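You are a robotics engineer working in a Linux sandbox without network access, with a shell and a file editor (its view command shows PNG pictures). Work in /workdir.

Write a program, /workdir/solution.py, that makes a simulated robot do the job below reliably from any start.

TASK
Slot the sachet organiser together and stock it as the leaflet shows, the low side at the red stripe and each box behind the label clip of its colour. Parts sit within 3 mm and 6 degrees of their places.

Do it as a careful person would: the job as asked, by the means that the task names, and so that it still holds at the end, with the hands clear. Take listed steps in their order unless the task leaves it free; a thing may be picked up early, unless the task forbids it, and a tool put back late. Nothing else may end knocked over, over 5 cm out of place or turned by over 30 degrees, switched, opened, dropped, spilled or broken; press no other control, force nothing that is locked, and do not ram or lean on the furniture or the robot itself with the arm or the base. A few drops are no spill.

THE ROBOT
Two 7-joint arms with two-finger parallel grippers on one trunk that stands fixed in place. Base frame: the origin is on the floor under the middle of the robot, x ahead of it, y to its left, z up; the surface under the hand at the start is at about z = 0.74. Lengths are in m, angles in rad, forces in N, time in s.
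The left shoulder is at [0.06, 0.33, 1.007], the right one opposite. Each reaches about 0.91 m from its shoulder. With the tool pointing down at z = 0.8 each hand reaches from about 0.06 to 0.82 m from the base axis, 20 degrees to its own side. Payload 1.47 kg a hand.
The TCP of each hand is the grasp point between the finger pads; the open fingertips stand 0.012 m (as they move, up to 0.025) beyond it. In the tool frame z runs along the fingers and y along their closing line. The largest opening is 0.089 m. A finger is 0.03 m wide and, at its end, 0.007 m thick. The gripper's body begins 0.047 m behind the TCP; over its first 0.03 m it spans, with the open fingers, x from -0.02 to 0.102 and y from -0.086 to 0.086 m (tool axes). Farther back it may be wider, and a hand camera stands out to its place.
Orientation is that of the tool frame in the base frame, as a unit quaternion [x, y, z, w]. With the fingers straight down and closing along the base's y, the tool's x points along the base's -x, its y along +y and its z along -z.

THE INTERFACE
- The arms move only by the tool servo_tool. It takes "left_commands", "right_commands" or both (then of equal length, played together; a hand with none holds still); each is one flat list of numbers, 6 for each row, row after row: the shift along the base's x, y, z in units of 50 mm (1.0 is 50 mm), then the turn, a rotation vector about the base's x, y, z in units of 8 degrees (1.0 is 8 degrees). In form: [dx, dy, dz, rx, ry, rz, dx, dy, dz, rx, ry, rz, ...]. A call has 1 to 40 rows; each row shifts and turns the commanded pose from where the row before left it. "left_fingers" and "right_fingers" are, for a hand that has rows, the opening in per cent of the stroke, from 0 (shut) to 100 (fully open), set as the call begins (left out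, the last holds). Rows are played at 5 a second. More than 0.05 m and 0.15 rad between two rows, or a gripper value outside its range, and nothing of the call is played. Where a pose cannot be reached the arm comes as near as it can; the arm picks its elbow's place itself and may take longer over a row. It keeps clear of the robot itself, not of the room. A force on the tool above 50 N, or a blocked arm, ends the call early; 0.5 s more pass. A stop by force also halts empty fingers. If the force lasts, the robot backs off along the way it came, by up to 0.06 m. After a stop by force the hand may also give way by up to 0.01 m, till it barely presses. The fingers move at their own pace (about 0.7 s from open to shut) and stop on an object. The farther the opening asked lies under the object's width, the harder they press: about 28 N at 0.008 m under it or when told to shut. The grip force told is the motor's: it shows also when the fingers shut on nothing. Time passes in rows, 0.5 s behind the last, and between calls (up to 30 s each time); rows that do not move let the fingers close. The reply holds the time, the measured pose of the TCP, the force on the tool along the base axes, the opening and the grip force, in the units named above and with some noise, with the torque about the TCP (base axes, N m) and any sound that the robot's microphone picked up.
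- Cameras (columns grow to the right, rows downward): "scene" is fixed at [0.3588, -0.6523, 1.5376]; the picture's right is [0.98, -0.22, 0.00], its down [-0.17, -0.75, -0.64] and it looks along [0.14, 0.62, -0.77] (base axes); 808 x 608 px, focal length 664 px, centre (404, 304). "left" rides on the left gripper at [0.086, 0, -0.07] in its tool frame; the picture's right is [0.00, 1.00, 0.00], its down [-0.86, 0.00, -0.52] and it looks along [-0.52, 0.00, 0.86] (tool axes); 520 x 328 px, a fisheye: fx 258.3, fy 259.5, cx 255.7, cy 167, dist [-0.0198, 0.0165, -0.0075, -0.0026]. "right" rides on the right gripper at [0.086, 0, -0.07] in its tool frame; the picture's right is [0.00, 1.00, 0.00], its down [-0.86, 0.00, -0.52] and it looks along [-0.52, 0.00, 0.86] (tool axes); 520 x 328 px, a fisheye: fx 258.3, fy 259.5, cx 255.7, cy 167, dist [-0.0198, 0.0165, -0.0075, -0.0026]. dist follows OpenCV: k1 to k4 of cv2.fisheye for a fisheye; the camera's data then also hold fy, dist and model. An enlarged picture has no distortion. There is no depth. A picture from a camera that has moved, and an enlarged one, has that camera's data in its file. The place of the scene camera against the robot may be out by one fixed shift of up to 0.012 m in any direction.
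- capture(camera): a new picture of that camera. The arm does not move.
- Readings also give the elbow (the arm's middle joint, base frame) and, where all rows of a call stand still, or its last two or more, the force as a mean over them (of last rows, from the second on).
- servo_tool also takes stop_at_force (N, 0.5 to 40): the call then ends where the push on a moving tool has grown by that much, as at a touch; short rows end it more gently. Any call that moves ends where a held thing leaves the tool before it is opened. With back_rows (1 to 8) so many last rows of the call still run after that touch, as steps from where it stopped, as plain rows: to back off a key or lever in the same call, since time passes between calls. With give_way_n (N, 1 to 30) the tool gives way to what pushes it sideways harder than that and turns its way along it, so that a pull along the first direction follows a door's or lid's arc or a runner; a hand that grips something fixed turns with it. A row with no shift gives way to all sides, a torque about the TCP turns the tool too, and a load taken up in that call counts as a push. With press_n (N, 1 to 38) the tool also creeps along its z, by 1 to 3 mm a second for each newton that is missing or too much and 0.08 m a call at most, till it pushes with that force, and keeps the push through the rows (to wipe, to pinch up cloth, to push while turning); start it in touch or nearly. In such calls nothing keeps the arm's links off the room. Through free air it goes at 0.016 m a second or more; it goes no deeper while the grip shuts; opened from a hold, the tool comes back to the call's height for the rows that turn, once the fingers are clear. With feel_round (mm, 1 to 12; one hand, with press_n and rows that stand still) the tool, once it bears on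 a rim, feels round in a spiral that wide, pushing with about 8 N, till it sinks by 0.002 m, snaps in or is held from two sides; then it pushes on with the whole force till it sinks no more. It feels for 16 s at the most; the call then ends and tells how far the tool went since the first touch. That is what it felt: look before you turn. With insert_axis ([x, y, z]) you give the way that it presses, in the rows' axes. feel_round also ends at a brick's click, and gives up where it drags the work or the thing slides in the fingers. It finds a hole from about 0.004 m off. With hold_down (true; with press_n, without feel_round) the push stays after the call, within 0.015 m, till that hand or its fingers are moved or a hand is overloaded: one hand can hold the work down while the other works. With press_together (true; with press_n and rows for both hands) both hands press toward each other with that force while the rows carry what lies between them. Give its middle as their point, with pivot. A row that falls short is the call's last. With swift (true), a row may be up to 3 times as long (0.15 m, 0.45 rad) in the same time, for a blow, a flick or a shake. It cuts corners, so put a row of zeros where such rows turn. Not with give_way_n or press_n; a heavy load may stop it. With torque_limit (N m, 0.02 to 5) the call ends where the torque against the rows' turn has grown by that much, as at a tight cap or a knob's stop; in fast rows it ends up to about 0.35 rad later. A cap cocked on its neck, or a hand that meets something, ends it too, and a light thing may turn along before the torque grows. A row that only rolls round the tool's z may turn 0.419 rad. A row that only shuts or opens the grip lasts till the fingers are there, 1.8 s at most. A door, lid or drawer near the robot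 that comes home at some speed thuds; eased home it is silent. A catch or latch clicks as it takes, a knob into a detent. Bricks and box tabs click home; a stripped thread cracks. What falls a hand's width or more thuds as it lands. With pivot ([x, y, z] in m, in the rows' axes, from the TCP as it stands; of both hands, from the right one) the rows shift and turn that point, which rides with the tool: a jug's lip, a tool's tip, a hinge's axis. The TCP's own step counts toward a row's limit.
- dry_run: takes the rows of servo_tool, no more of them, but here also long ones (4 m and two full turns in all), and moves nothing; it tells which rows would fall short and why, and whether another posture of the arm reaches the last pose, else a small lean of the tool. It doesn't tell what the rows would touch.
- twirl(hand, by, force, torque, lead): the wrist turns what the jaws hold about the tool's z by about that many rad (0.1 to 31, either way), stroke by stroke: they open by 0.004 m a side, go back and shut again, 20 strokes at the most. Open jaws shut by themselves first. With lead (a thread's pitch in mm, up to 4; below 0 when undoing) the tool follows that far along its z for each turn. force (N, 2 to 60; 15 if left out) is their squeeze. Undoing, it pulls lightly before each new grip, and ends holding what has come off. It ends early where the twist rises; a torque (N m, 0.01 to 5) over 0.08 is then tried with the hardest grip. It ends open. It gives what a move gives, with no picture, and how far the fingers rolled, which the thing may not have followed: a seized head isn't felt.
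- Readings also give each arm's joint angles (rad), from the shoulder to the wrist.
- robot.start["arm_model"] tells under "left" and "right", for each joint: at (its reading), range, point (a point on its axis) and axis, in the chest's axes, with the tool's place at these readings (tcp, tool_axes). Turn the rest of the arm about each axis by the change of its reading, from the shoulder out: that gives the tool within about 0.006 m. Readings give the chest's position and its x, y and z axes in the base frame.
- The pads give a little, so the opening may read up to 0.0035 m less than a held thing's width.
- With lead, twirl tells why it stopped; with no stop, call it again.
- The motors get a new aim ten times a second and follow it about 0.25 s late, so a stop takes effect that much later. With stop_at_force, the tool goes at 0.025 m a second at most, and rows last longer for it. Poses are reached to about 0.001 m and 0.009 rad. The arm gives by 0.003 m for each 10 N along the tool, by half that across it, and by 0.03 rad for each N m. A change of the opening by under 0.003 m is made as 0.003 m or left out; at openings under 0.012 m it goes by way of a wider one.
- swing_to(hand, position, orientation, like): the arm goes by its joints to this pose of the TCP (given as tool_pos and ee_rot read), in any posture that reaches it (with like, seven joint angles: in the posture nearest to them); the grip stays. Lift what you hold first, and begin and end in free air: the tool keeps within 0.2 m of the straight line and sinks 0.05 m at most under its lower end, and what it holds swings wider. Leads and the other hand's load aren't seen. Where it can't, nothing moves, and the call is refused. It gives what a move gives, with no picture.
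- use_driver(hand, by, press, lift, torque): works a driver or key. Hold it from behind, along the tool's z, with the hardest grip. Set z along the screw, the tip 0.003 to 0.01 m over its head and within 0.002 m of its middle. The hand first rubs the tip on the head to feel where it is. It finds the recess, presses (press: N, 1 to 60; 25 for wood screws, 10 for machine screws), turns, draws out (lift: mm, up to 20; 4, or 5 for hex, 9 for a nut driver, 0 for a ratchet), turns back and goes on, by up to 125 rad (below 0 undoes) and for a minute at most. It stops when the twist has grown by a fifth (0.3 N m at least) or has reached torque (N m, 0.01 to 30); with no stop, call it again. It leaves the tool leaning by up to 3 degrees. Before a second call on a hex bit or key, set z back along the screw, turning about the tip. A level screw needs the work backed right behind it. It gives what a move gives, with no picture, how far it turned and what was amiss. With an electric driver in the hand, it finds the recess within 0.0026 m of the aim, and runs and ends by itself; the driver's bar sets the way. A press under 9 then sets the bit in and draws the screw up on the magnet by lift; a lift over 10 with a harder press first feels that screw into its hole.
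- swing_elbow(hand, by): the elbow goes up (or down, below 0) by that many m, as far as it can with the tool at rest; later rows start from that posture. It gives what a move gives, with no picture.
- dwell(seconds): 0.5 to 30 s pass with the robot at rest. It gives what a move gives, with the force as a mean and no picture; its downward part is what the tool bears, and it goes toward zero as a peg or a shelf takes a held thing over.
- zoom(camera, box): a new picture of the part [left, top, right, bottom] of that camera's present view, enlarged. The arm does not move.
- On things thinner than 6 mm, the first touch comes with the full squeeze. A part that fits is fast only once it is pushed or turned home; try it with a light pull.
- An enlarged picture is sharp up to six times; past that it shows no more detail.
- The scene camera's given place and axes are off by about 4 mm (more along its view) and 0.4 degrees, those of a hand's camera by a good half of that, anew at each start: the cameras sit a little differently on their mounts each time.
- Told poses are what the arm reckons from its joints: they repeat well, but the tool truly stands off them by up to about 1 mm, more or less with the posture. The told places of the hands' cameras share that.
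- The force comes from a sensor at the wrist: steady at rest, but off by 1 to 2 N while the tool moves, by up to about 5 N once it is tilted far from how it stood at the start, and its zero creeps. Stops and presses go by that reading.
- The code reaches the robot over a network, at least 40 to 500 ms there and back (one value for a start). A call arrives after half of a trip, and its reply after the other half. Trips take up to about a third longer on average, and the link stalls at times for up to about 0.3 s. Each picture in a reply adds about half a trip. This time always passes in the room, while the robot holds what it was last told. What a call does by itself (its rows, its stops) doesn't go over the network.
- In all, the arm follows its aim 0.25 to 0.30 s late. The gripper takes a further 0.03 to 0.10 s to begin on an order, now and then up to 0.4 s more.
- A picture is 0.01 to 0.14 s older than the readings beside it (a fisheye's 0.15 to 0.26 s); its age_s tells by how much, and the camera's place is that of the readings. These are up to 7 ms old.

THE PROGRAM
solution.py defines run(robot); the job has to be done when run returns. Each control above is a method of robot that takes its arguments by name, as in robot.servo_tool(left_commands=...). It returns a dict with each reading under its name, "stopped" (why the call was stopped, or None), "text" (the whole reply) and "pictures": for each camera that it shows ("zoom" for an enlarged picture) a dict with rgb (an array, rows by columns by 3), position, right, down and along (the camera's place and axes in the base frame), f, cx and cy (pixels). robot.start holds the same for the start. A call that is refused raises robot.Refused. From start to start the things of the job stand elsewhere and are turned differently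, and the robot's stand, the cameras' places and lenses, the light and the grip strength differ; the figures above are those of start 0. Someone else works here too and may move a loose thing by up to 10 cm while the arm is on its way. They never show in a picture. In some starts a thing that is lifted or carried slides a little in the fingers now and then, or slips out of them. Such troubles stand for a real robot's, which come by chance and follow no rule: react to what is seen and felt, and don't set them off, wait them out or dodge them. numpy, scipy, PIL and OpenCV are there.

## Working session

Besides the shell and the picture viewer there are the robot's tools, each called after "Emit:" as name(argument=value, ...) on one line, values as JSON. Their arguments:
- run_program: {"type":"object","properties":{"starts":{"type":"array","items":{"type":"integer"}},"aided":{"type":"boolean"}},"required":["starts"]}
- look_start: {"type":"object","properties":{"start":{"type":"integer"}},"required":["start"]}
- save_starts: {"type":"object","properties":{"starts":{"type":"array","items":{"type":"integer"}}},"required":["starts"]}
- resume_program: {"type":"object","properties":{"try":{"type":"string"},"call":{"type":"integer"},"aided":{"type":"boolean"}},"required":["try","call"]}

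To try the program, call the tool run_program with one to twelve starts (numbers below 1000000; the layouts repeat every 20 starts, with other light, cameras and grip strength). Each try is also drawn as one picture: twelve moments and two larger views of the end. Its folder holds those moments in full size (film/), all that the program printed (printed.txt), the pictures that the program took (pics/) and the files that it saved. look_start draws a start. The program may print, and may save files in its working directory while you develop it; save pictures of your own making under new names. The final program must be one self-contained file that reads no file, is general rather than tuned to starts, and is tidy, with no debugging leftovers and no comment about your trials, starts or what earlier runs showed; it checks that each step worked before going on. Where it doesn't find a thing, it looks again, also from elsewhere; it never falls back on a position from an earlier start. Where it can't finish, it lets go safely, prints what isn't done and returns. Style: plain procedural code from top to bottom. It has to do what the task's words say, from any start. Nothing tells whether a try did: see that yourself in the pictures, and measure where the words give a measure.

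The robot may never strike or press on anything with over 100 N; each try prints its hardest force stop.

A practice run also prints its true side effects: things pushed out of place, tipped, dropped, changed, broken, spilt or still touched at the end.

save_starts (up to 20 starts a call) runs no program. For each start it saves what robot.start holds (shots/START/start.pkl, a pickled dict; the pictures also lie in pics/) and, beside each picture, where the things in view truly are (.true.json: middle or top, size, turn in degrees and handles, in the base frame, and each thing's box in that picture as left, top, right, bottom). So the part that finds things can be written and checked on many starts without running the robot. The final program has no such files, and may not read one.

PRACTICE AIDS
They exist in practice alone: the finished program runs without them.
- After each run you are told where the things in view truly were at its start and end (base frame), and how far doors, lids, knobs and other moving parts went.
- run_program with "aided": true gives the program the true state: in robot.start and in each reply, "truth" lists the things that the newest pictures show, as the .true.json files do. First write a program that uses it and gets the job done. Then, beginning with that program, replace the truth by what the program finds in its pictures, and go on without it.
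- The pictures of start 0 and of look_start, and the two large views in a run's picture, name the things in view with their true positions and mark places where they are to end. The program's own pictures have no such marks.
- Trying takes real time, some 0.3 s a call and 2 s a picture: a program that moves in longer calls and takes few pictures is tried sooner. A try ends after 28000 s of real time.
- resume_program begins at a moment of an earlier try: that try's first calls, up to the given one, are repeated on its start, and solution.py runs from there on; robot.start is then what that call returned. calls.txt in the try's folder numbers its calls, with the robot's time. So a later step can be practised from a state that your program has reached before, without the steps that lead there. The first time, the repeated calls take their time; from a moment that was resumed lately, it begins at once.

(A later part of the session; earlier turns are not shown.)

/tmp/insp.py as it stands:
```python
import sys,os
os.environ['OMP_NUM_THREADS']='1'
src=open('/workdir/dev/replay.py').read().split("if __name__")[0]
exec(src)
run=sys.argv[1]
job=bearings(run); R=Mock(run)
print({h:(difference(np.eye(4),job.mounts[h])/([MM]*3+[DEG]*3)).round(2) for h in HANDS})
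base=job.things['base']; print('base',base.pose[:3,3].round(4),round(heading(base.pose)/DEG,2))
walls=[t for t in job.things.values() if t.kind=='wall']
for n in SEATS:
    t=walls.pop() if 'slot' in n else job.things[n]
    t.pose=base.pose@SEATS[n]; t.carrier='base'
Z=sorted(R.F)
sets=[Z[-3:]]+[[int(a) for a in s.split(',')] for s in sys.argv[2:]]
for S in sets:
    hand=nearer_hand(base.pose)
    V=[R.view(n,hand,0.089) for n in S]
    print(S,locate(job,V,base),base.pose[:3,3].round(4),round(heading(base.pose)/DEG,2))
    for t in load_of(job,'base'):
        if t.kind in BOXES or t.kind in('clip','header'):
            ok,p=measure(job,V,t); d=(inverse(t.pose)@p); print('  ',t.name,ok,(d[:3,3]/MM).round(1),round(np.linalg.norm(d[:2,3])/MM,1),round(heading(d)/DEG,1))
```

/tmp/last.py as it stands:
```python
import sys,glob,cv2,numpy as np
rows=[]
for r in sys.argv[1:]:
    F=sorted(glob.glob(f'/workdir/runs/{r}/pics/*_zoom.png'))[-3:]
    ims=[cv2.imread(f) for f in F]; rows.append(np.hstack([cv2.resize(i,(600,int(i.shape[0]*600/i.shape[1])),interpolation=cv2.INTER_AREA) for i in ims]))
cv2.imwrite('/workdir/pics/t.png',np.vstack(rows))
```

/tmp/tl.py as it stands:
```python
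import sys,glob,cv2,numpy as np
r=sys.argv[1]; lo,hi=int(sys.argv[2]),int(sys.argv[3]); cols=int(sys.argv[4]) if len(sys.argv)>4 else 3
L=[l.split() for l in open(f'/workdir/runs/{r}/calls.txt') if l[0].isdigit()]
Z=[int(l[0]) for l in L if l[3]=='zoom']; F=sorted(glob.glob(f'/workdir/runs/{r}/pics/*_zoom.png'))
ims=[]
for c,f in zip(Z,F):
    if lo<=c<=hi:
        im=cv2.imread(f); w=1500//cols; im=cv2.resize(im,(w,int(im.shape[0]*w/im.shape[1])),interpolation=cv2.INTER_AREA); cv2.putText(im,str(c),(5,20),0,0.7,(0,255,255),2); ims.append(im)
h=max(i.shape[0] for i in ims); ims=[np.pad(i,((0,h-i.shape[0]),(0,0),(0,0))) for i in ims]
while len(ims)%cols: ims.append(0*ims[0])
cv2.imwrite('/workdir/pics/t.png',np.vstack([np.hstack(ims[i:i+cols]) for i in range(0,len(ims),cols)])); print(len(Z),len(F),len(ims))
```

View /workdir/pics/t2.png

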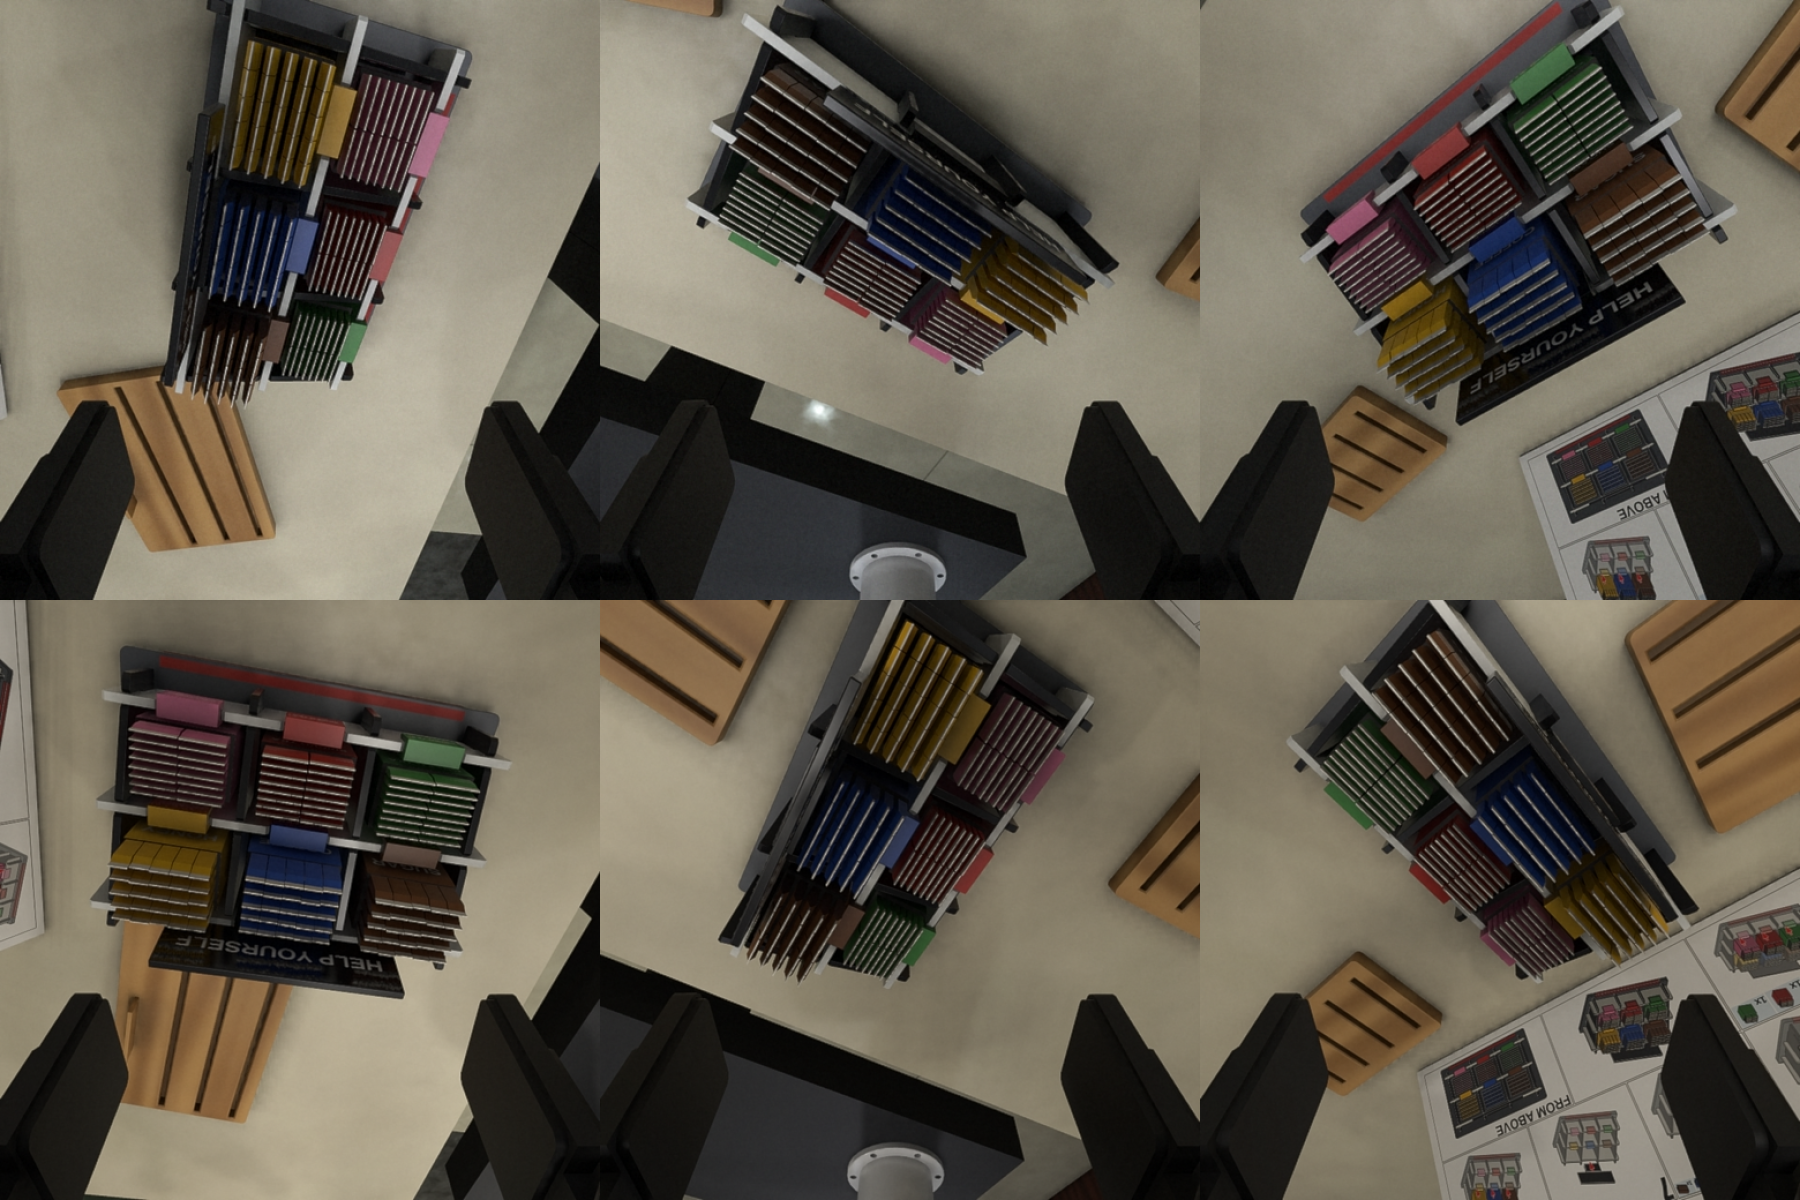

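View /workdir/pics/t.png

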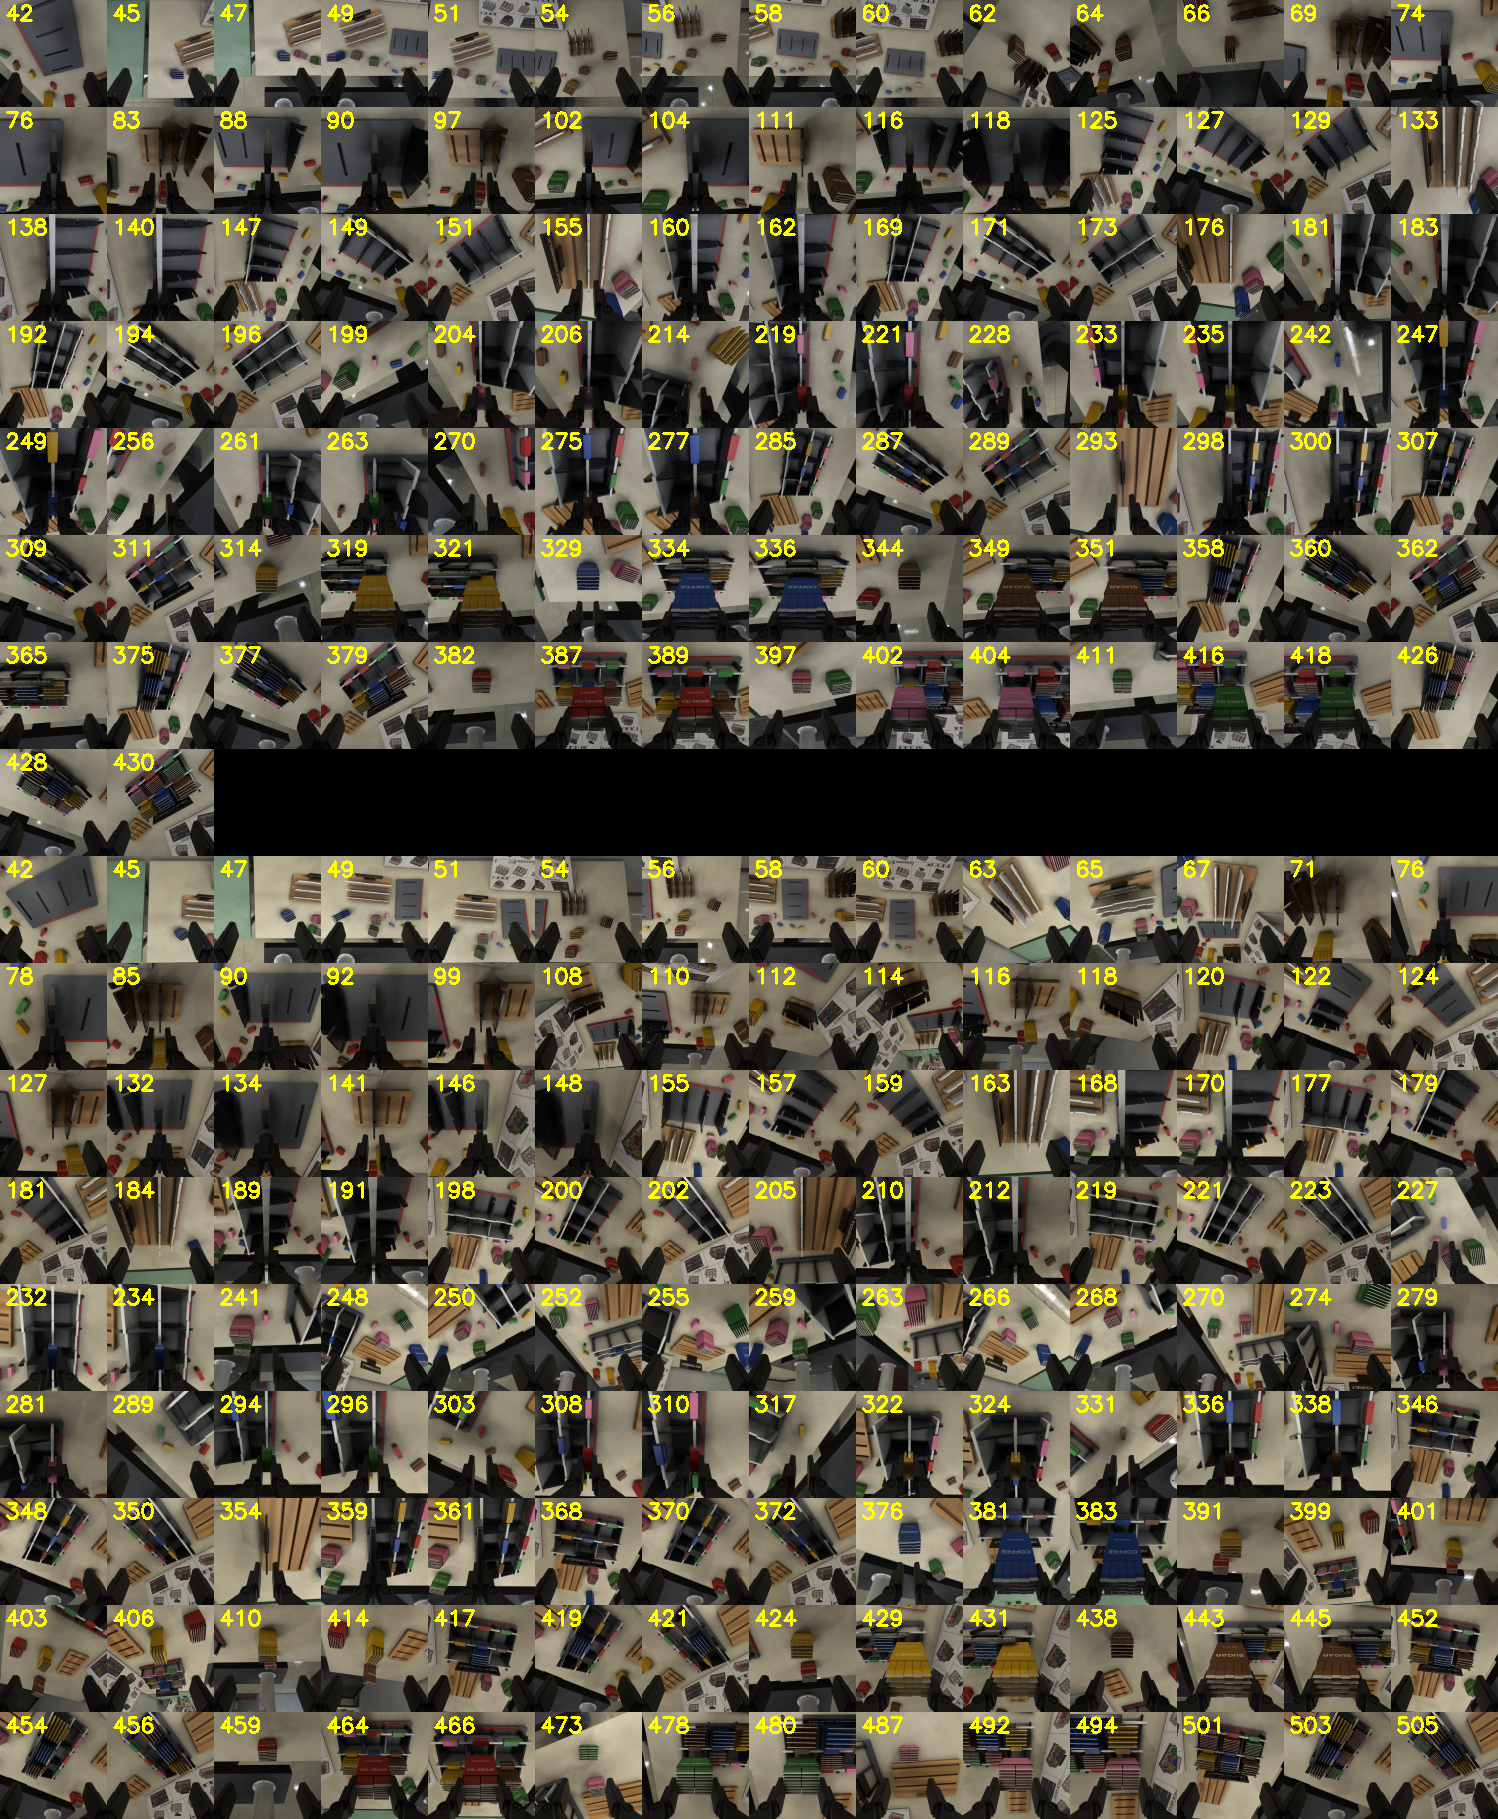

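Emit:
save_starts(starts=[302,387])

```text
shots/302: start.pkl, pics/000_scene.true.json, pics/000_right.true.json, pics/000_left.true.json
shots/387: start.pkl, pics/000_scene.true.json, pics/000_right.true.json, pics/000_left.true.json
```

```bash
cd /workdir; (OMP_NUM_THREADS=1 python3 /tmp/insp.py 046_start302 > /tmp/a.txt &  OMP_NUM_THREADS=1 python3 /tmp/insp.py 046_start387 > /tmp/b.txt; wait); cat /tmp/a.txt /tmp/b.txt; ls runs | tail -32 | tr '\n' ' '; grep -n "BOXES =" -B2 -A3 dev/p1_shapes.py; grep -n "def box_model" -A12 dev/p1_shapes.py; sed -n 1,60p dev/p4_vision.py
```

```text
{'left': array([ 1.13, -1.52,  0.66,  0.04, -0.1 , -0.04]), 'right': array([ 0.56, -1.66, -2.56,  0.04, -0.23, -0.16])}
base [ 0.4932 -0.1005  0.74  ] -96.18
[426, 428, 430] True [ 0.4929 -0.1005  0.74  ] -96.37
   header True [-0.3  0.1 -0.9] 0.4 0.2
   blue box True [1.2 0.  0. ] 1.2 0.0
   green box True [1.8 1.2 0. ] 2.2 0.0
   yellow box True [-1.8  0.6  0. ] 1.9 0.0
   pink box True [0.6 1.2 0. ] 1.3 0.0
   red box True [0.  0.6 0. ] 0.6 0.0
   brown box True [-0.6  0.   0. ] 0.6 0.0
   blue clip True [ 0.3 -0.   0.3] 0.3 0.4
   green clip True [0.9 0.7 0.6] 1.1 -0.1
   yellow clip True [ 0.6 -0.2 -0.1] 0.6 0.0
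   pink clip True [-0.1 -0.2  0.1] 0.2 -0.1
   red clip True [0.  0.3 0.3] 0.3 -0.0
   brown clip True [0.3 0.3 0.3] 0.4 1.3
{'left': array([ 0.74,  1.71, -0.35, -0.06,  0.05,  0.03]), 'right': array([ 1.25,  1.1 , -1.49,  0.17, -0.05, -0.05])}
base [ 0.4882 -0.0846  0.74  ] 0.61
[501, 503, 505] True [ 0.4886 -0.0857  0.74  ] 0.26
   header True [0.4 0.  0. ] 0.4 -0.3
   blue box True [ 0.  -0.6  0. ] 0.6 -0.0
   green box True [0.6 0.6 0. ] 0.8 -0.0
   yellow box True [-1.2  1.8  0. ] 2.2 -0.0
   pink box True [ 0.  -1.2  0. ] 1.2 -0.0
   red box True [ 0.6 -0.   0. ] 0.6 -0.0
   brown box True [1.2 1.8 0. ] 2.2 -0.0
   blue clip True [-0.8  0.2  0.3] 0.8 -0.3
   green clip True [-0.2  0.3 -0.3] 0.4 0.5
   yellow clip True [-0.1  0.2  0.4] 0.2 -0.0
   pink clip True [-0.1  0.2 -0. ] 0.2 -0.4
   red clip True [-0.2  0.3  0. ] 0.4 -0.1
   brown clip True [0.4 0.1 0.1] 0.4 -0.2
022_start0 023_start0 024_start146 024_start152 025_start152 026_start152 027_start214 027_start216 029_start152 030_start161 030_start166 031_start166 032_start166 033_start161 034_start163 034_start179 035_start170 035_start173 036_start173 037_start170 038_start313 038_start332 039_start306 039_start328 040_start300 040_start350 042_start311 042_start358 044_start319 044_start345 046_start302 046_start387 95-RECESS = 5.0
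96-CLIP_SLOT, HEADER_SLOT = 13.0, 22.0
97:BOXES = {"short box": (55, 74.4, 8), "tall box": (81, 112, 5)}
98-
99-
100-def block(x, y, z):
199:def box_model(body, height, rows):
200-    """A carton with rows of sachets standing out of it, each with a white seam on top."""
201-    solids = [block((-28, 28), (-20, 20), (0, body)), block((-25.5, 25.5), (-17, 17), (body, height))]
202-    tops = [[(-25.5, y, height), (25.5, y, height)] for y in np.linspace(-16.5, 16.5, rows)]
203-    return model(block_edges(solids[0]) + outline((-25.5, 25.5), (-17, 17), height)[2:] + tops, solids, solids)
204-
205-
206-def board_model(length, width, height, slots, marks=()):
207-    """A board whose slots, given as (x, y, half length, half width), have a 1.5 mm lead-in."""
208-    x, y = (-length / 2, length / 2), (-width / 2, width / 2)
209-    edges = outline(x, y, height, 6) + list(marks)
210-    for (i, j, a, b), lead in product(slots, (0, 1.5)):
211-        edges += outline((i - a - lead, i + a + lead), (j - b - lead, j + b + lead), height - 1.5 + lead)


# ---------------------------------------------------------------- pictures

AHEAD = (106, 154, 406, 156)
WIDE = (96, 163, 416, 165)


def as_view(hand, picture, tool, opening):
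    told = np.eye(4)
    told[:3] = np.column_stack([picture[key] for key in ("right", "down", "along", "position")])
    smooth = cv2.GaussianBlur(picture["rgb"].astype(np.float32), (0, 0), 0.9)
    slopes = [cv2.Sobel(smooth, -1, dx, 1 - dx) / 8 for dx in (1, 0)]
    grain = np.median(np.linalg.norm(slopes[0], axis=2))
    faint = 3 * grain + 0.015 * cv2.blur(smooth.mean(2), (9, 9))
    steep = np.linalg.norm(slopes, axis=(0, 3)) > faint
    return SimpleNamespace(
        hand=hand, told=told, f=picture["f"], centre=np.array([picture["cx"], picture["cy"]]) - 0.5,
        smooth=smooth, slopes=slopes, faint=faint, striped=cv2.blur(np.float32(steep), (11, 11)) > 0.6, masks={},
        gripper=SimpleNamespace(pose=tool, model=gripper_model(round(opening / MM))), opening=opening)


def take_view(job, hand, box=AHEAD):
    picture = job.robot.zoom(camera=hand, box=list(box))["pictures"]["zoom"]
    return as_view(hand, picture, tool_pose(job, hand), opening_of(job, hand))


def camera_of(job, view):
    return view.told @ job.mounts[view.hand]


def project(job, view, points):
    local = apply(inverse(camera_of(job, view)), points)
    return view.centre + view.f * local[..., :2] / np.maximum(local[..., 2:], 5 * MM)


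def sample(image, pixels):
    return cv2.remap(image, pixels.astype(np.float32), None, cv2.INTER_LINEAR)


def in_sight(job, view, points, things):
    """Which points lie inside the picture with neither a thing nor the gripper before them."""
    eye, pixels = camera_of(job, view)[:3, 3], project(job, view, points)
    seen = np.all((pixels > 3) & (pixels < np.array(view.faint.shape[::-1]) - 4), 1)
    for thing in things:
        local, planes = inverse(thing.pose), thing.model.pieces
        start, middle = apply(local, eye), thing.model.corners.mean(0)
        rays = apply(local, points) - start
        behind = seen & (np.linalg.norm(np.cross(unit(rays), middle - start), axis=1) < thing.model.radius)
        outside = (planes[..., :3] @ start + planes[..., 3])[..., None] + (-MM if thing is view.gripper else 0.1 * MM)
        rate = planes[..., :3] @ rays[behind].T + 1e-12
        enter = np.where(rate < 0, -outside / rate, -np.inf).max(1)
        leave = np.where(rate > 0, -outside / rate, np.inf).min(1)
        seen[behind] = ~np.any((enter > 0) & (enter < np.minimum(leave, 1)), 0)
    return seen


def silhouette(job, view, things, grow=0):
    mask = np.zeros(view.faint.shape, np.uint8)
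    for thing in things:
```

Emit:
run_program(starts=[324,369])

```text
start 324: the program ran to its end; ended at 1097 s after 463 calls; force stops 0; side effects: none; picture: runs/048_start324/film.png
truly, at the start (base frame, m): organiser base middle [0.627, -0.032, 0.747], turned 94.0 degrees; sloping wall middle [0.699, -0.219, 0.797], turned -80.0 degrees; sloping wall middle [0.705, -0.258, 0.797], turned -80.0 degrees; sloping wall middle [0.712, -0.298, 0.797], turned -80.0 degrees; sloping wall middle [0.719, -0.337, 0.797], turned -80.0 degrees; low rail middle [0.603, 0.318, 0.769], turned -84.0 degrees; medium rail middle [0.642, 0.322, 0.778], turned -84.0 degrees; tall rail middle [0.682, 0.326, 0.787], turned -84.0 degrees; green label clip middle [0.424, -0.028, 0.751], turned -107.0 degrees; green tea box middle [0.469, 0.241, 0.777], turned -91.0 degrees; red label clip middle [0.503, -0.173, 0.751], turned -121.0 degrees; spiced tea box middle [0.541, -0.4, 0.777], turned 122.0 degrees; pink label clip middle [0.455, 0.173, 0.751], turned -159.0 degrees; sweetener box middle [0.479, 0.317, 0.777], turned 153.0 degrees; brown label clip middle [0.494, -0.084, 0.751], turned -59.0 degrees; sugar box middle [0.493, -0.5, 0.796], turned 112.0 degrees
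truly, at the end (base frame, m): organiser base middle [0.627, -0.032, 0.747], turned 94.0 degrees; sloping wall middle [0.635, -0.138, 0.795], turned 94.0 degrees; sloping wall middle [0.629, -0.067, 0.795], turned 94.0 degrees; sloping wall middle [0.624, 0.004, 0.795], turned 94.0 degrees; sloping wall middle [0.62, 0.075, 0.795], turned 94.0 degrees; low rail middle [0.684, -0.028, 0.779], turned 94.0 degrees; medium rail middle [0.627, -0.031, 0.788], turned 94.0 degrees; tall rail middle [0.57, -0.035, 0.797], turned 94.0 degrees; green label clip middle [0.689, -0.098, 0.797], turned -86.0 degrees; green tea box middle [0.661, -0.099, 0.791], turned 94.0 degrees; red label clip middle [0.683, -0.028, 0.797], turned -86.0 degrees; spiced tea box middle [0.655, -0.029, 0.791], turned -86.0 degrees; pink label clip middle [0.678, 0.044, 0.797], turned -86.0 degrees; sweetener box middle [0.652, 0.043, 0.791], turned 94.0 degrees; brown label clip middle [0.631, -0.102, 0.815], turned -86.0 degrees; sugar box middle [0.603, -0.106, 0.81], turned 94.0 degrees
The organiser is slotted together and stocked.

start 369: the program ran to its end; ended at 947 s after 396 calls; force stops 0; side effects: none; picture: runs/048_start369/film.png
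truly, at the start (base frame, m): organiser base middle [0.517, -0.027, 0.747], turned -84.0 degrees; sloping wall middle [0.499, -0.222, 0.797], turned -59.0 degrees; sloping wall middle [0.519, -0.256, 0.797], turned -59.0 degrees; sloping wall middle [0.54, -0.29, 0.797], turned -59.0 degrees; sloping wall middle [0.561, -0.324, 0.797], turned -59.0 degrees; low rail middle [0.558, 0.301, 0.769], turned -91.0 degrees; medium rail middle [0.598, 0.3, 0.778], turned -91.0 degrees; tall rail middle [0.638, 0.299, 0.787], turned -91.0 degrees; green label clip middle [0.368, 0.038, 0.751], turned -119.0 degrees; green tea box middle [0.35, 0.255, 0.777], turned -19.0 degrees; red label clip middle [0.353, -0.144, 0.751], turned 31.0 degrees; spiced tea box middle [0.336, -0.34, 0.777], turned -86.0 degrees; pink label clip middle [0.448, 0.166, 0.751], turned -10.0 degrees; sweetener box middle [0.463, 0.289, 0.777], turned -92.0 degrees; brown label clip middle [0.366, -0.093, 0.751], turned -148.0 degrees; sugar box middle [0.451, -0.447, 0.796], turned -82.0 degrees
truly, at the end (base frame, m): organiser base middle [0.517, -0.027, 0.747], turned -84.0 degrees; sloping wall middle [0.528, -0.133, 0.795], turned -84.0 degrees; sloping wall middle [0.521, -0.063, 0.795], turned -84.0 degrees; sloping wall middle [0.514, 0.008, 0.795], turned -84.0 degrees; sloping wall middle [0.507, 0.079, 0.795], turned -84.0 degrees; low rail middle [0.461, -0.033, 0.779], turned -84.0 degrees; medium rail middle [0.518, -0.028, 0.788], turned -84.0 degrees; tall rail middle [0.574, -0.022, 0.797], turned -84.0 degrees; green label clip middle [0.454, 0.037, 0.797], turned 96.0 degrees; green tea box middle [0.482, 0.039, 0.791], turned 95.0 degrees; red label clip middle [0.461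, -0.034, 0.797], turned -84.0 degrees; spiced tea box middle [0.491, -0.03, 0.791], turned 96.0 degrees; pink label clip middle [0.469, -0.103, 0.797], turned 96.0 degrees; sweetener box middle [0.496, -0.102, 0.791], turned 95.0 degrees; brown label clip middle [0.511, 0.042, 0.815], turned 95.0 degrees; sugar box middle [0.541, 0.046, 0.81], turned -84.0 degrees
The organiser is slotted together and stocked.
```

```bash
cd /workdir; python3 /tmp/chk.py <<'EOF'
truly, at the end (base frame, m): organiser base middle [0.627, -0.032, 0.747], turned 94.0 degrees; sloping wall middle [0.635, -0.138, 0.795], turned 94.0 degrees; sloping wall middle [0.629, -0.067, 0.795], turned 94.0 degrees; sloping wall middle [0.624, 0.004, 0.795], turned 94.0 degrees; sloping wall middle [0.62, 0.075, 0.795], turned 94.0 degrees; low rail middle [0.684, -0.028, 0.779], turned 94.0 degrees; medium rail middle [0.627, -0.031, 0.788], turned 94.0 degrees; tall rail middle [0.57, -0.035, 0.797], turned 94.0 degrees; green label clip middle [0.689, -0.098, 0.797], turned -86.0 degrees; green tea box middle [0.661, -0.099, 0.791], turned 94.0 degrees; red label clip middle [0.683, -0.028, 0.797], turned -86.0 degrees; spiced tea box middle [0.655, -0.029, 0.791], turned -86.0 degrees; pink label clip middle [0.678, 0.044, 0.797], turned -86.0 degrees; sweetener box middle [0.652, 0.043, 0.791], turned 94.0 degrees; brown label clip middle [0.631, -0.102, 0.815], turned -86.0 degrees; sugar box middle [0.603, -0.106, 0.81], turned 94.0 degrees
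truly, at the end (base frame, m): organiser base middle [0.517, -0.027, 0.747], turned -84.0 degrees; sloping wall middle [0.528, -0.133, 0.795], turned -84.0 degrees; sloping wall middle [0.521, -0.063, 0.795], turned -84.0 degrees; sloping wall middle [0.514, 0.008, 0.795], turned -84.0 degrees; sloping wall middle [0.507, 0.079, 0.795], turned -84.0 degrees; low rail middle [0.461, -0.033, 0.779], turned -84.0 degrees; medium rail middle [0.518, -0.028, 0.788], turned -84.0 degrees; tall rail middle [0.574, -0.022, 0.797], turned -84.0 degrees; green label clip middle [0.454, 0.037, 0.797], turned 96.0 degrees; green tea box middle [0.482, 0.039, 0.791], turned 95.0 degrees; red label clip middle [0.461, -0.034, 0.797], turned -84.0 degrees; spiced tea box middle [0.491, -0.03, 0.791], turned 96.0 degrees; pink label clip middle [0.469, -0.103, 0.797], turned 96.0 degrees; sweetener box middle [0.496, -0.102, 0.791], turned 95.0 degrees; brown label clip middle [0.511, 0.042, 0.815], turned 95.0 degrees; sugar box middle [0.541, 0.046, 0.81], turned -84.0 degrees
EOF
cat > /tmp/both.sh <<'EOF'
cd /workdir; python3 /tmp/last.py $1 $2; cp pics/t.png pics/t2.png; python3 /tmp/tl.py $1 40 2000 14; cp pics/t.png pics/t3.png; python3 /tmp/tl.py $2 40 2000 14; python3 -c "
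import cv2,numpy as np
cv2.imwrite('pics/t.png',np.vstack([cv2.imread('pics/t3.png'),cv2.imread('pics/t.png')]))"
EOF
sh /tmp/both.sh 048_start324 048_start369
```

```text
slot 1 0.4(0.2,-0.4)/0 slot 2 0.7(0.4,0.5)/0 slot 3 0.7(0.6,0.4)/0 slot 4 1.0(0.7,-0.7)/0 low rail 0.2(-0.1,-0.1)/0 medium rail 1.0(1.0,-0.1)/0 tall rail 1.1(1.1,0.1)/0 green clip 0.7(0.7,-0.1)/0 green box 1.8(1.7,-0.6)/0 red clip 0.9(-0.0,0.9)/0 red box 1.1(1.0,0.4)/0 pink clip 1.4(1.2,0.7)/0 pink box 2.7(2.0,-1.8)/0 brown clip 1.4(0.9,1.0)/0 brown box 1.3(-1.1,0.7)/0
slot 4 0.2(0.1,0.2)/0 slot 3 0.8(0.7,0.3)/0 slot 2 0.7(0.4,0.6)/0 slot 1 0.8(0.0,0.8)/0 low rail 0.7(0.3,0.7)/0 medium rail 1.4(1.1,0.9)/0 tall rail 0.8(0.8,0.2)/0 green clip 1.2(1.0,0.8)/0 green box 1.8(1.8,0.3)/-1 red clip 1.4(1.3,0.6)/0 red box 2.4(0.4,2.3)/0 pink clip 1.6(-0.2,1.6)/0 pink box 1.5(1.5,0.0)/-1 brown clip 2.0(1.7,1.0)/-1 brown box 2.9(0.8,2.8)/0
116 116 112
98 98 98
```

View /workdir/pics/t2.png

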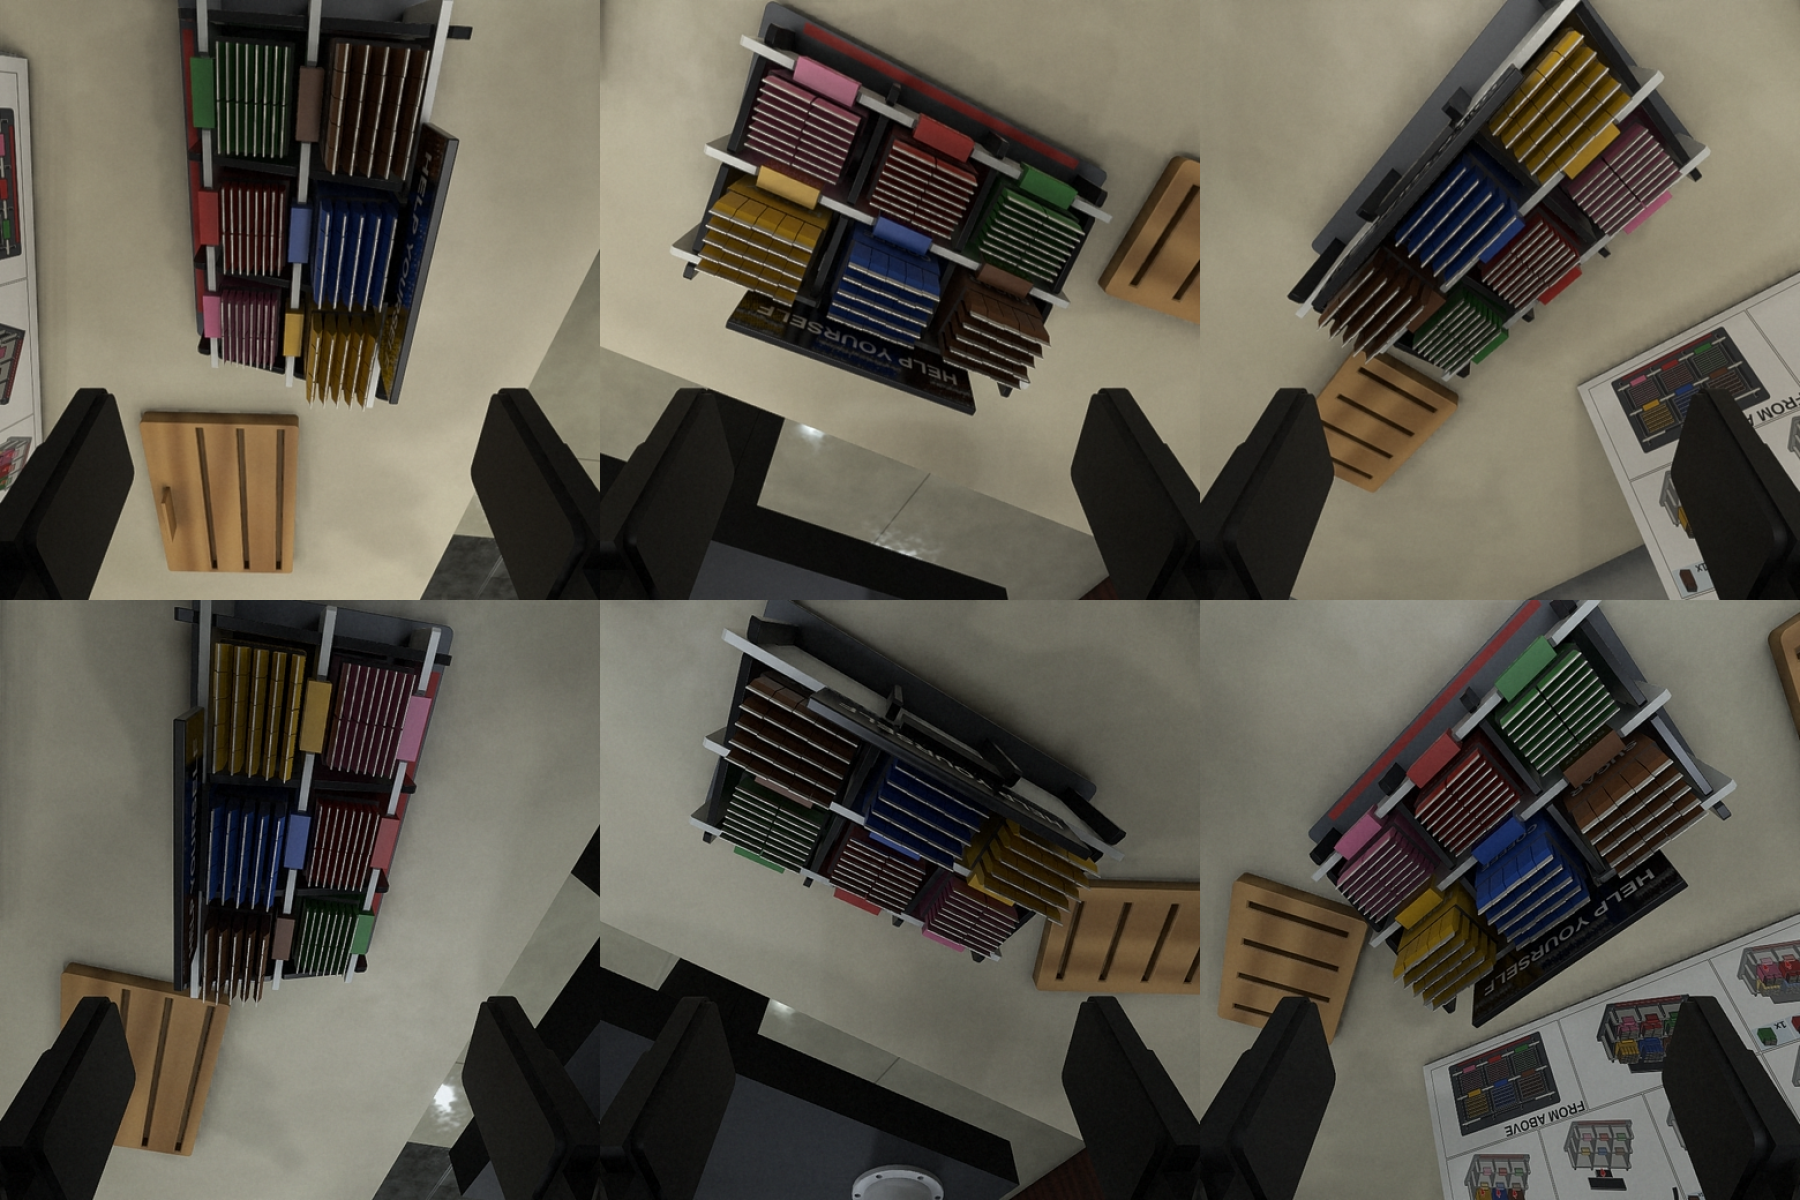

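View /workdir/pics/t.png

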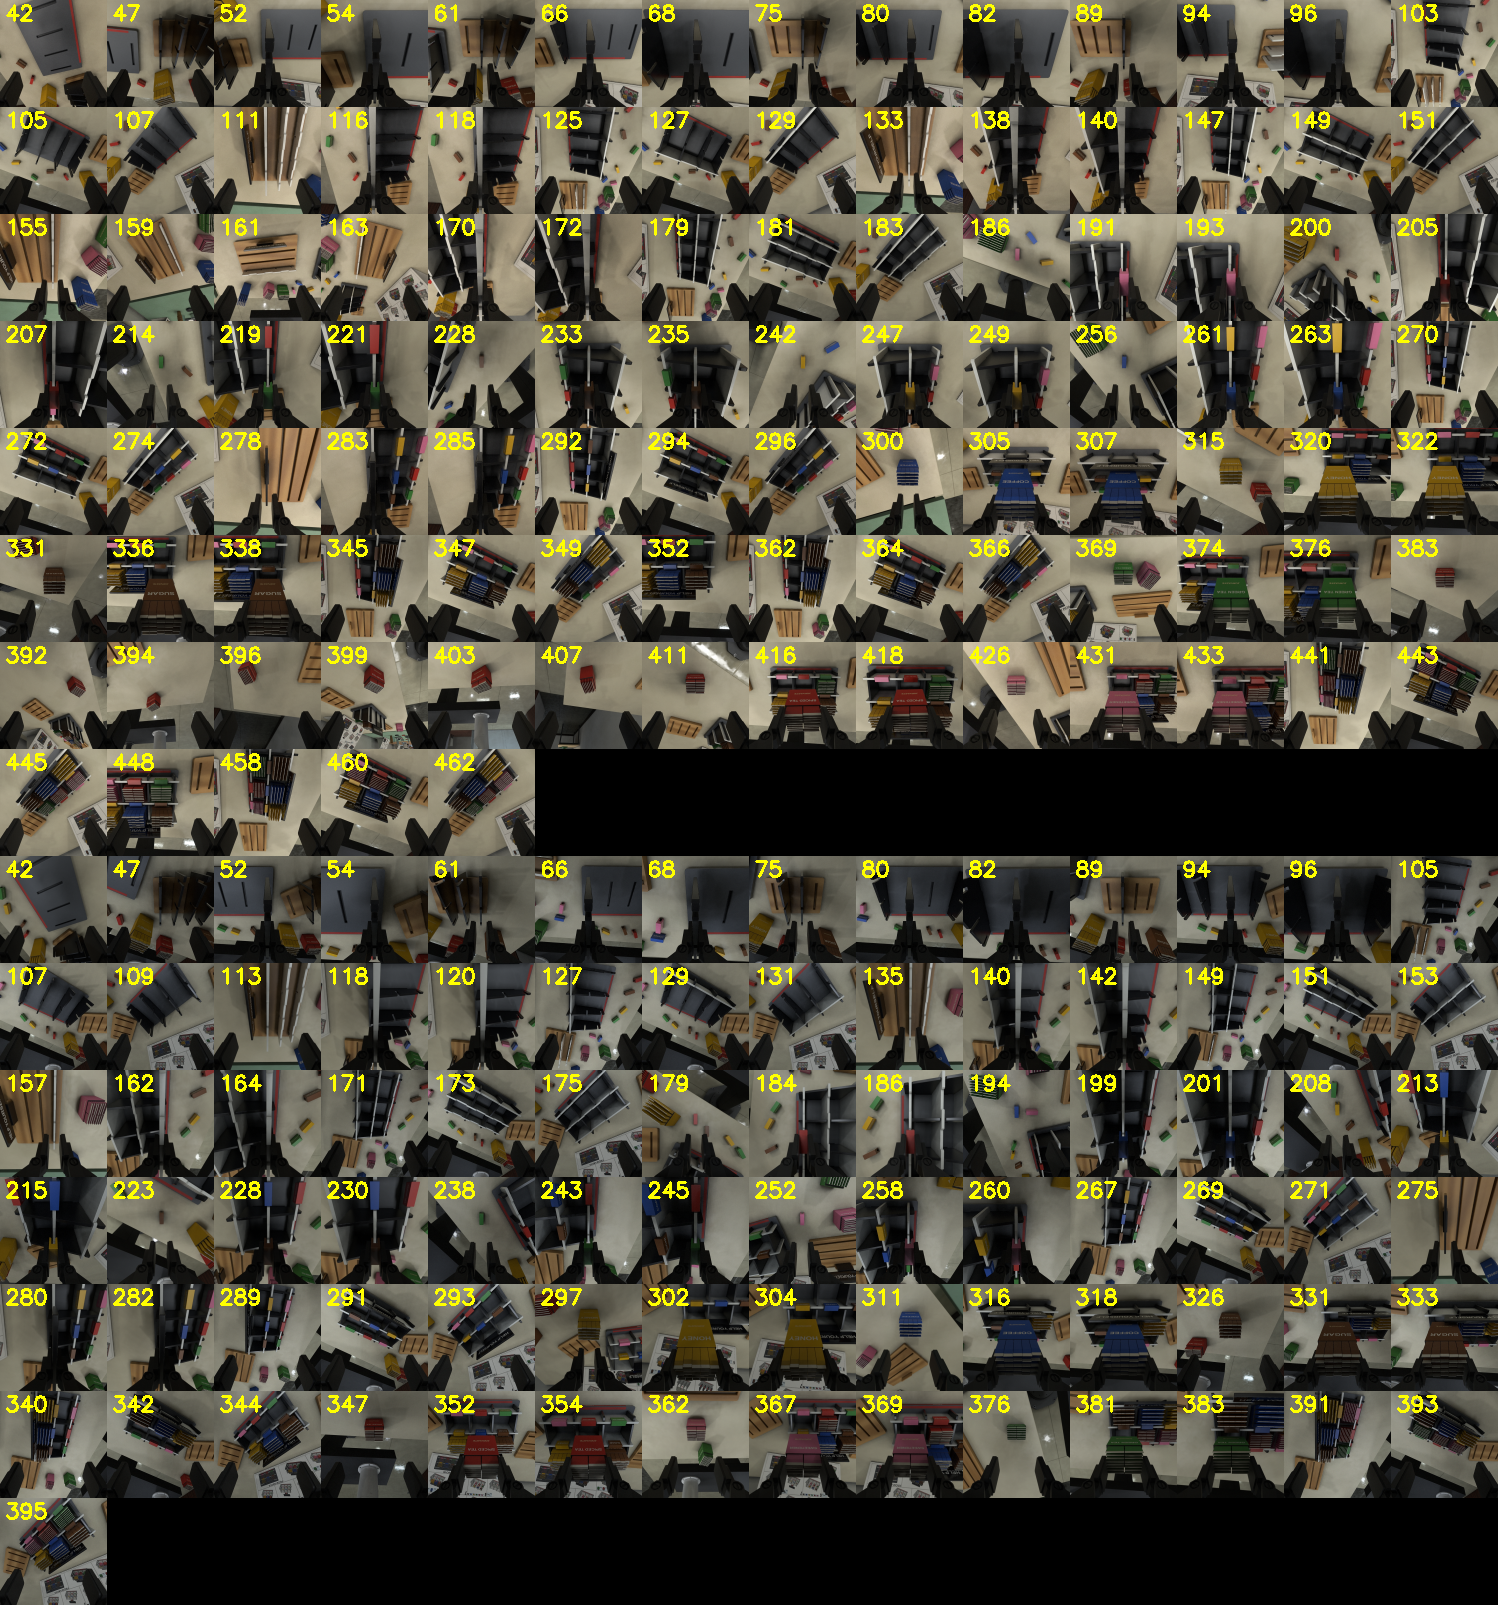

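Emit:
run_program(starts=[341,377])

```text
start 341: the program ran to its end; ended at 1487 s after 592 calls; force stops 0; side effects: none; picture: runs/049_start341/film.png
truly, at the start (base frame, m): organiser base middle [0.503, -0.021, 0.747], turned -176.0 degrees; sloping wall middle [0.578, -0.152, 0.797], turned -92.0 degrees; sloping wall middle [0.577, -0.192, 0.797], turned -92.0 degrees; sloping wall middle [0.575, -0.232, 0.797], turned -92.0 degrees; sloping wall middle [0.574, -0.272, 0.797], turned -92.0 degrees; low rail middle [0.424, 0.292, 0.769], turned -85.0 degrees; medium rail middle [0.464, 0.295, 0.778], turned -85.0 degrees; tall rail middle [0.504, 0.299, 0.787], turned -85.0 degrees; green label clip middle [0.364, 0.18, 0.751], turned -103.0 degrees; green tea box middle [0.352, 0.285, 0.777], turned -100.0 degrees; red label clip middle [0.343, -0.142, 0.751], turned 83.0 degrees; spiced tea box middle [0.471, -0.351, 0.777], turned -74.0 degrees; pink label clip middle [0.388, 0.106, 0.751], turned -55.0 degrees; sweetener box middle [0.339, 0.381, 0.777], turned -20.0 degrees; brown label clip middle [0.377, -0.157, 0.751], turned -86.0 degrees; sugar box middle [0.309, -0.396, 0.796], turned -167.0 degrees
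truly, at the end (base frame, m): organiser base middle [0.503, -0.021, 0.747], turned -176.0 degrees; sloping wall middle [0.538, -0.019, 0.795], turned -176.0 degrees; sloping wall middle [0.467, -0.023, 0.795], turned -176.0 degrees; sloping wall middle [0.396, -0.027, 0.795], turned -176.0 degrees; sloping wall middle [0.609, -0.014, 0.795], turned -176.0 degrees; low rail middle [0.499, 0.036, 0.779], turned 3.0 degrees; medium rail middle [0.503, -0.021, 0.788], turned 3.0 degrees; tall rail middle [0.507, -0.078, 0.797], turned -177.0 degrees; green label clip middle [0.57, 0.04, 0.797], turned -176.0 degrees; green tea box middle [0.571, 0.012, 0.791], turned 4.0 degrees; red label clip middle [0.5, 0.036, 0.797], turned -177.0 degrees; spiced tea box middle [0.501, 0.008, 0.791], turned 5.0 degrees; pink label clip middle [0.429, 0.032, 0.797], turned -176.0 degrees; sweetener box middle [0.429, 0.002, 0.791], turned 3.0 degrees; brown label clip middle [0.573, -0.017, 0.815], turned -177.0 degrees; sugar box middle [0.574, -0.045, 0.81], turned 3.0 degrees
The organiser is slotted together and stocked.

start 377: the program ran to its end; ended at 1237 s after 452 calls; force stops 0; side effects: none; picture: runs/049_start377/film.png
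truly, at the start (base frame, m): organiser base middle [0.559, -0.064, 0.747], turned -79.0 degrees; sloping wall middle [0.567, -0.25, 0.797], turned -82.0 degrees; sloping wall middle [0.572, -0.289, 0.797], turned -82.0 degrees; sloping wall middle [0.578, -0.329, 0.797], turned -82.0 degrees; sloping wall middle [0.583, -0.368, 0.797], turned -82.0 degrees; low rail middle [0.539, 0.25, 0.769], turned -81.0 degrees; medium rail middle [0.578, 0.256, 0.778], turned -81.0 degrees; tall rail middle [0.618, 0.263, 0.787], turned -81.0 degrees; green label clip middle [0.408, -0.069, 0.751], turned -118.0 degrees; green tea box middle [0.427, 0.149, 0.777], turned -121.0 degrees; red label clip middle [0.328, -0.118, 0.751], turned -81.0 degrees; spiced tea box middle [0.454, -0.288, 0.777], turned -76.0 degrees; pink label clip middle [0.402, -0.004, 0.751], turned -72.0 degrees; sweetener box middle [0.448, 0.283, 0.777], turned -69.0 degrees; brown label clip middle [0.408, -0.144, 0.751], turned 124.0 degrees; sugar box middle [0.475, -0.592, 0.796], turned -80.0 degrees
truly, at the end (base frame, m): organiser base middle [0.558, -0.067, 0.747], turned -78.0 degrees; sloping wall middle [0.537, 0.038, 0.795], turned -78.0 degrees; sloping wall middle [0.552, -0.032, 0.795], turned -78.0 degrees; sloping wall middle [0.566, -0.101, 0.795], turned -78.0 degrees; sloping wall middle [0.58, -0.171, 0.795], turned -78.0 degrees; low rail middle [0.503, -0.078, 0.779], turned -78.0 degrees; medium rail middle [0.558, -0.067, 0.788], turned -78.0 degrees; tall rail middle [0.614, -0.055, 0.797], turned -78.0 degrees; green label clip middle [0.489, -0.009, 0.797], turned 102.0 degrees; green tea box middle [0.516, -0.003, 0.791], turned 102.0 degrees; red label clip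 middle [0.503, -0.078, 0.797], turned -78.0 degrees; spiced tea box middle [0.529, -0.072, 0.791], turned 102.0 degrees; pink label clip middle [0.517, -0.147, 0.797], turned 102.0 degrees; sweetener box middle [0.544, -0.142, 0.791], turned 101.0 degrees; brown label clip middle [0.545, 0.003, 0.815], turned 102.0 degrees; sugar box middle [0.572, 0.01, 0.81], turned -78.0 degrees
The organiser is slotted together and stocked.
```

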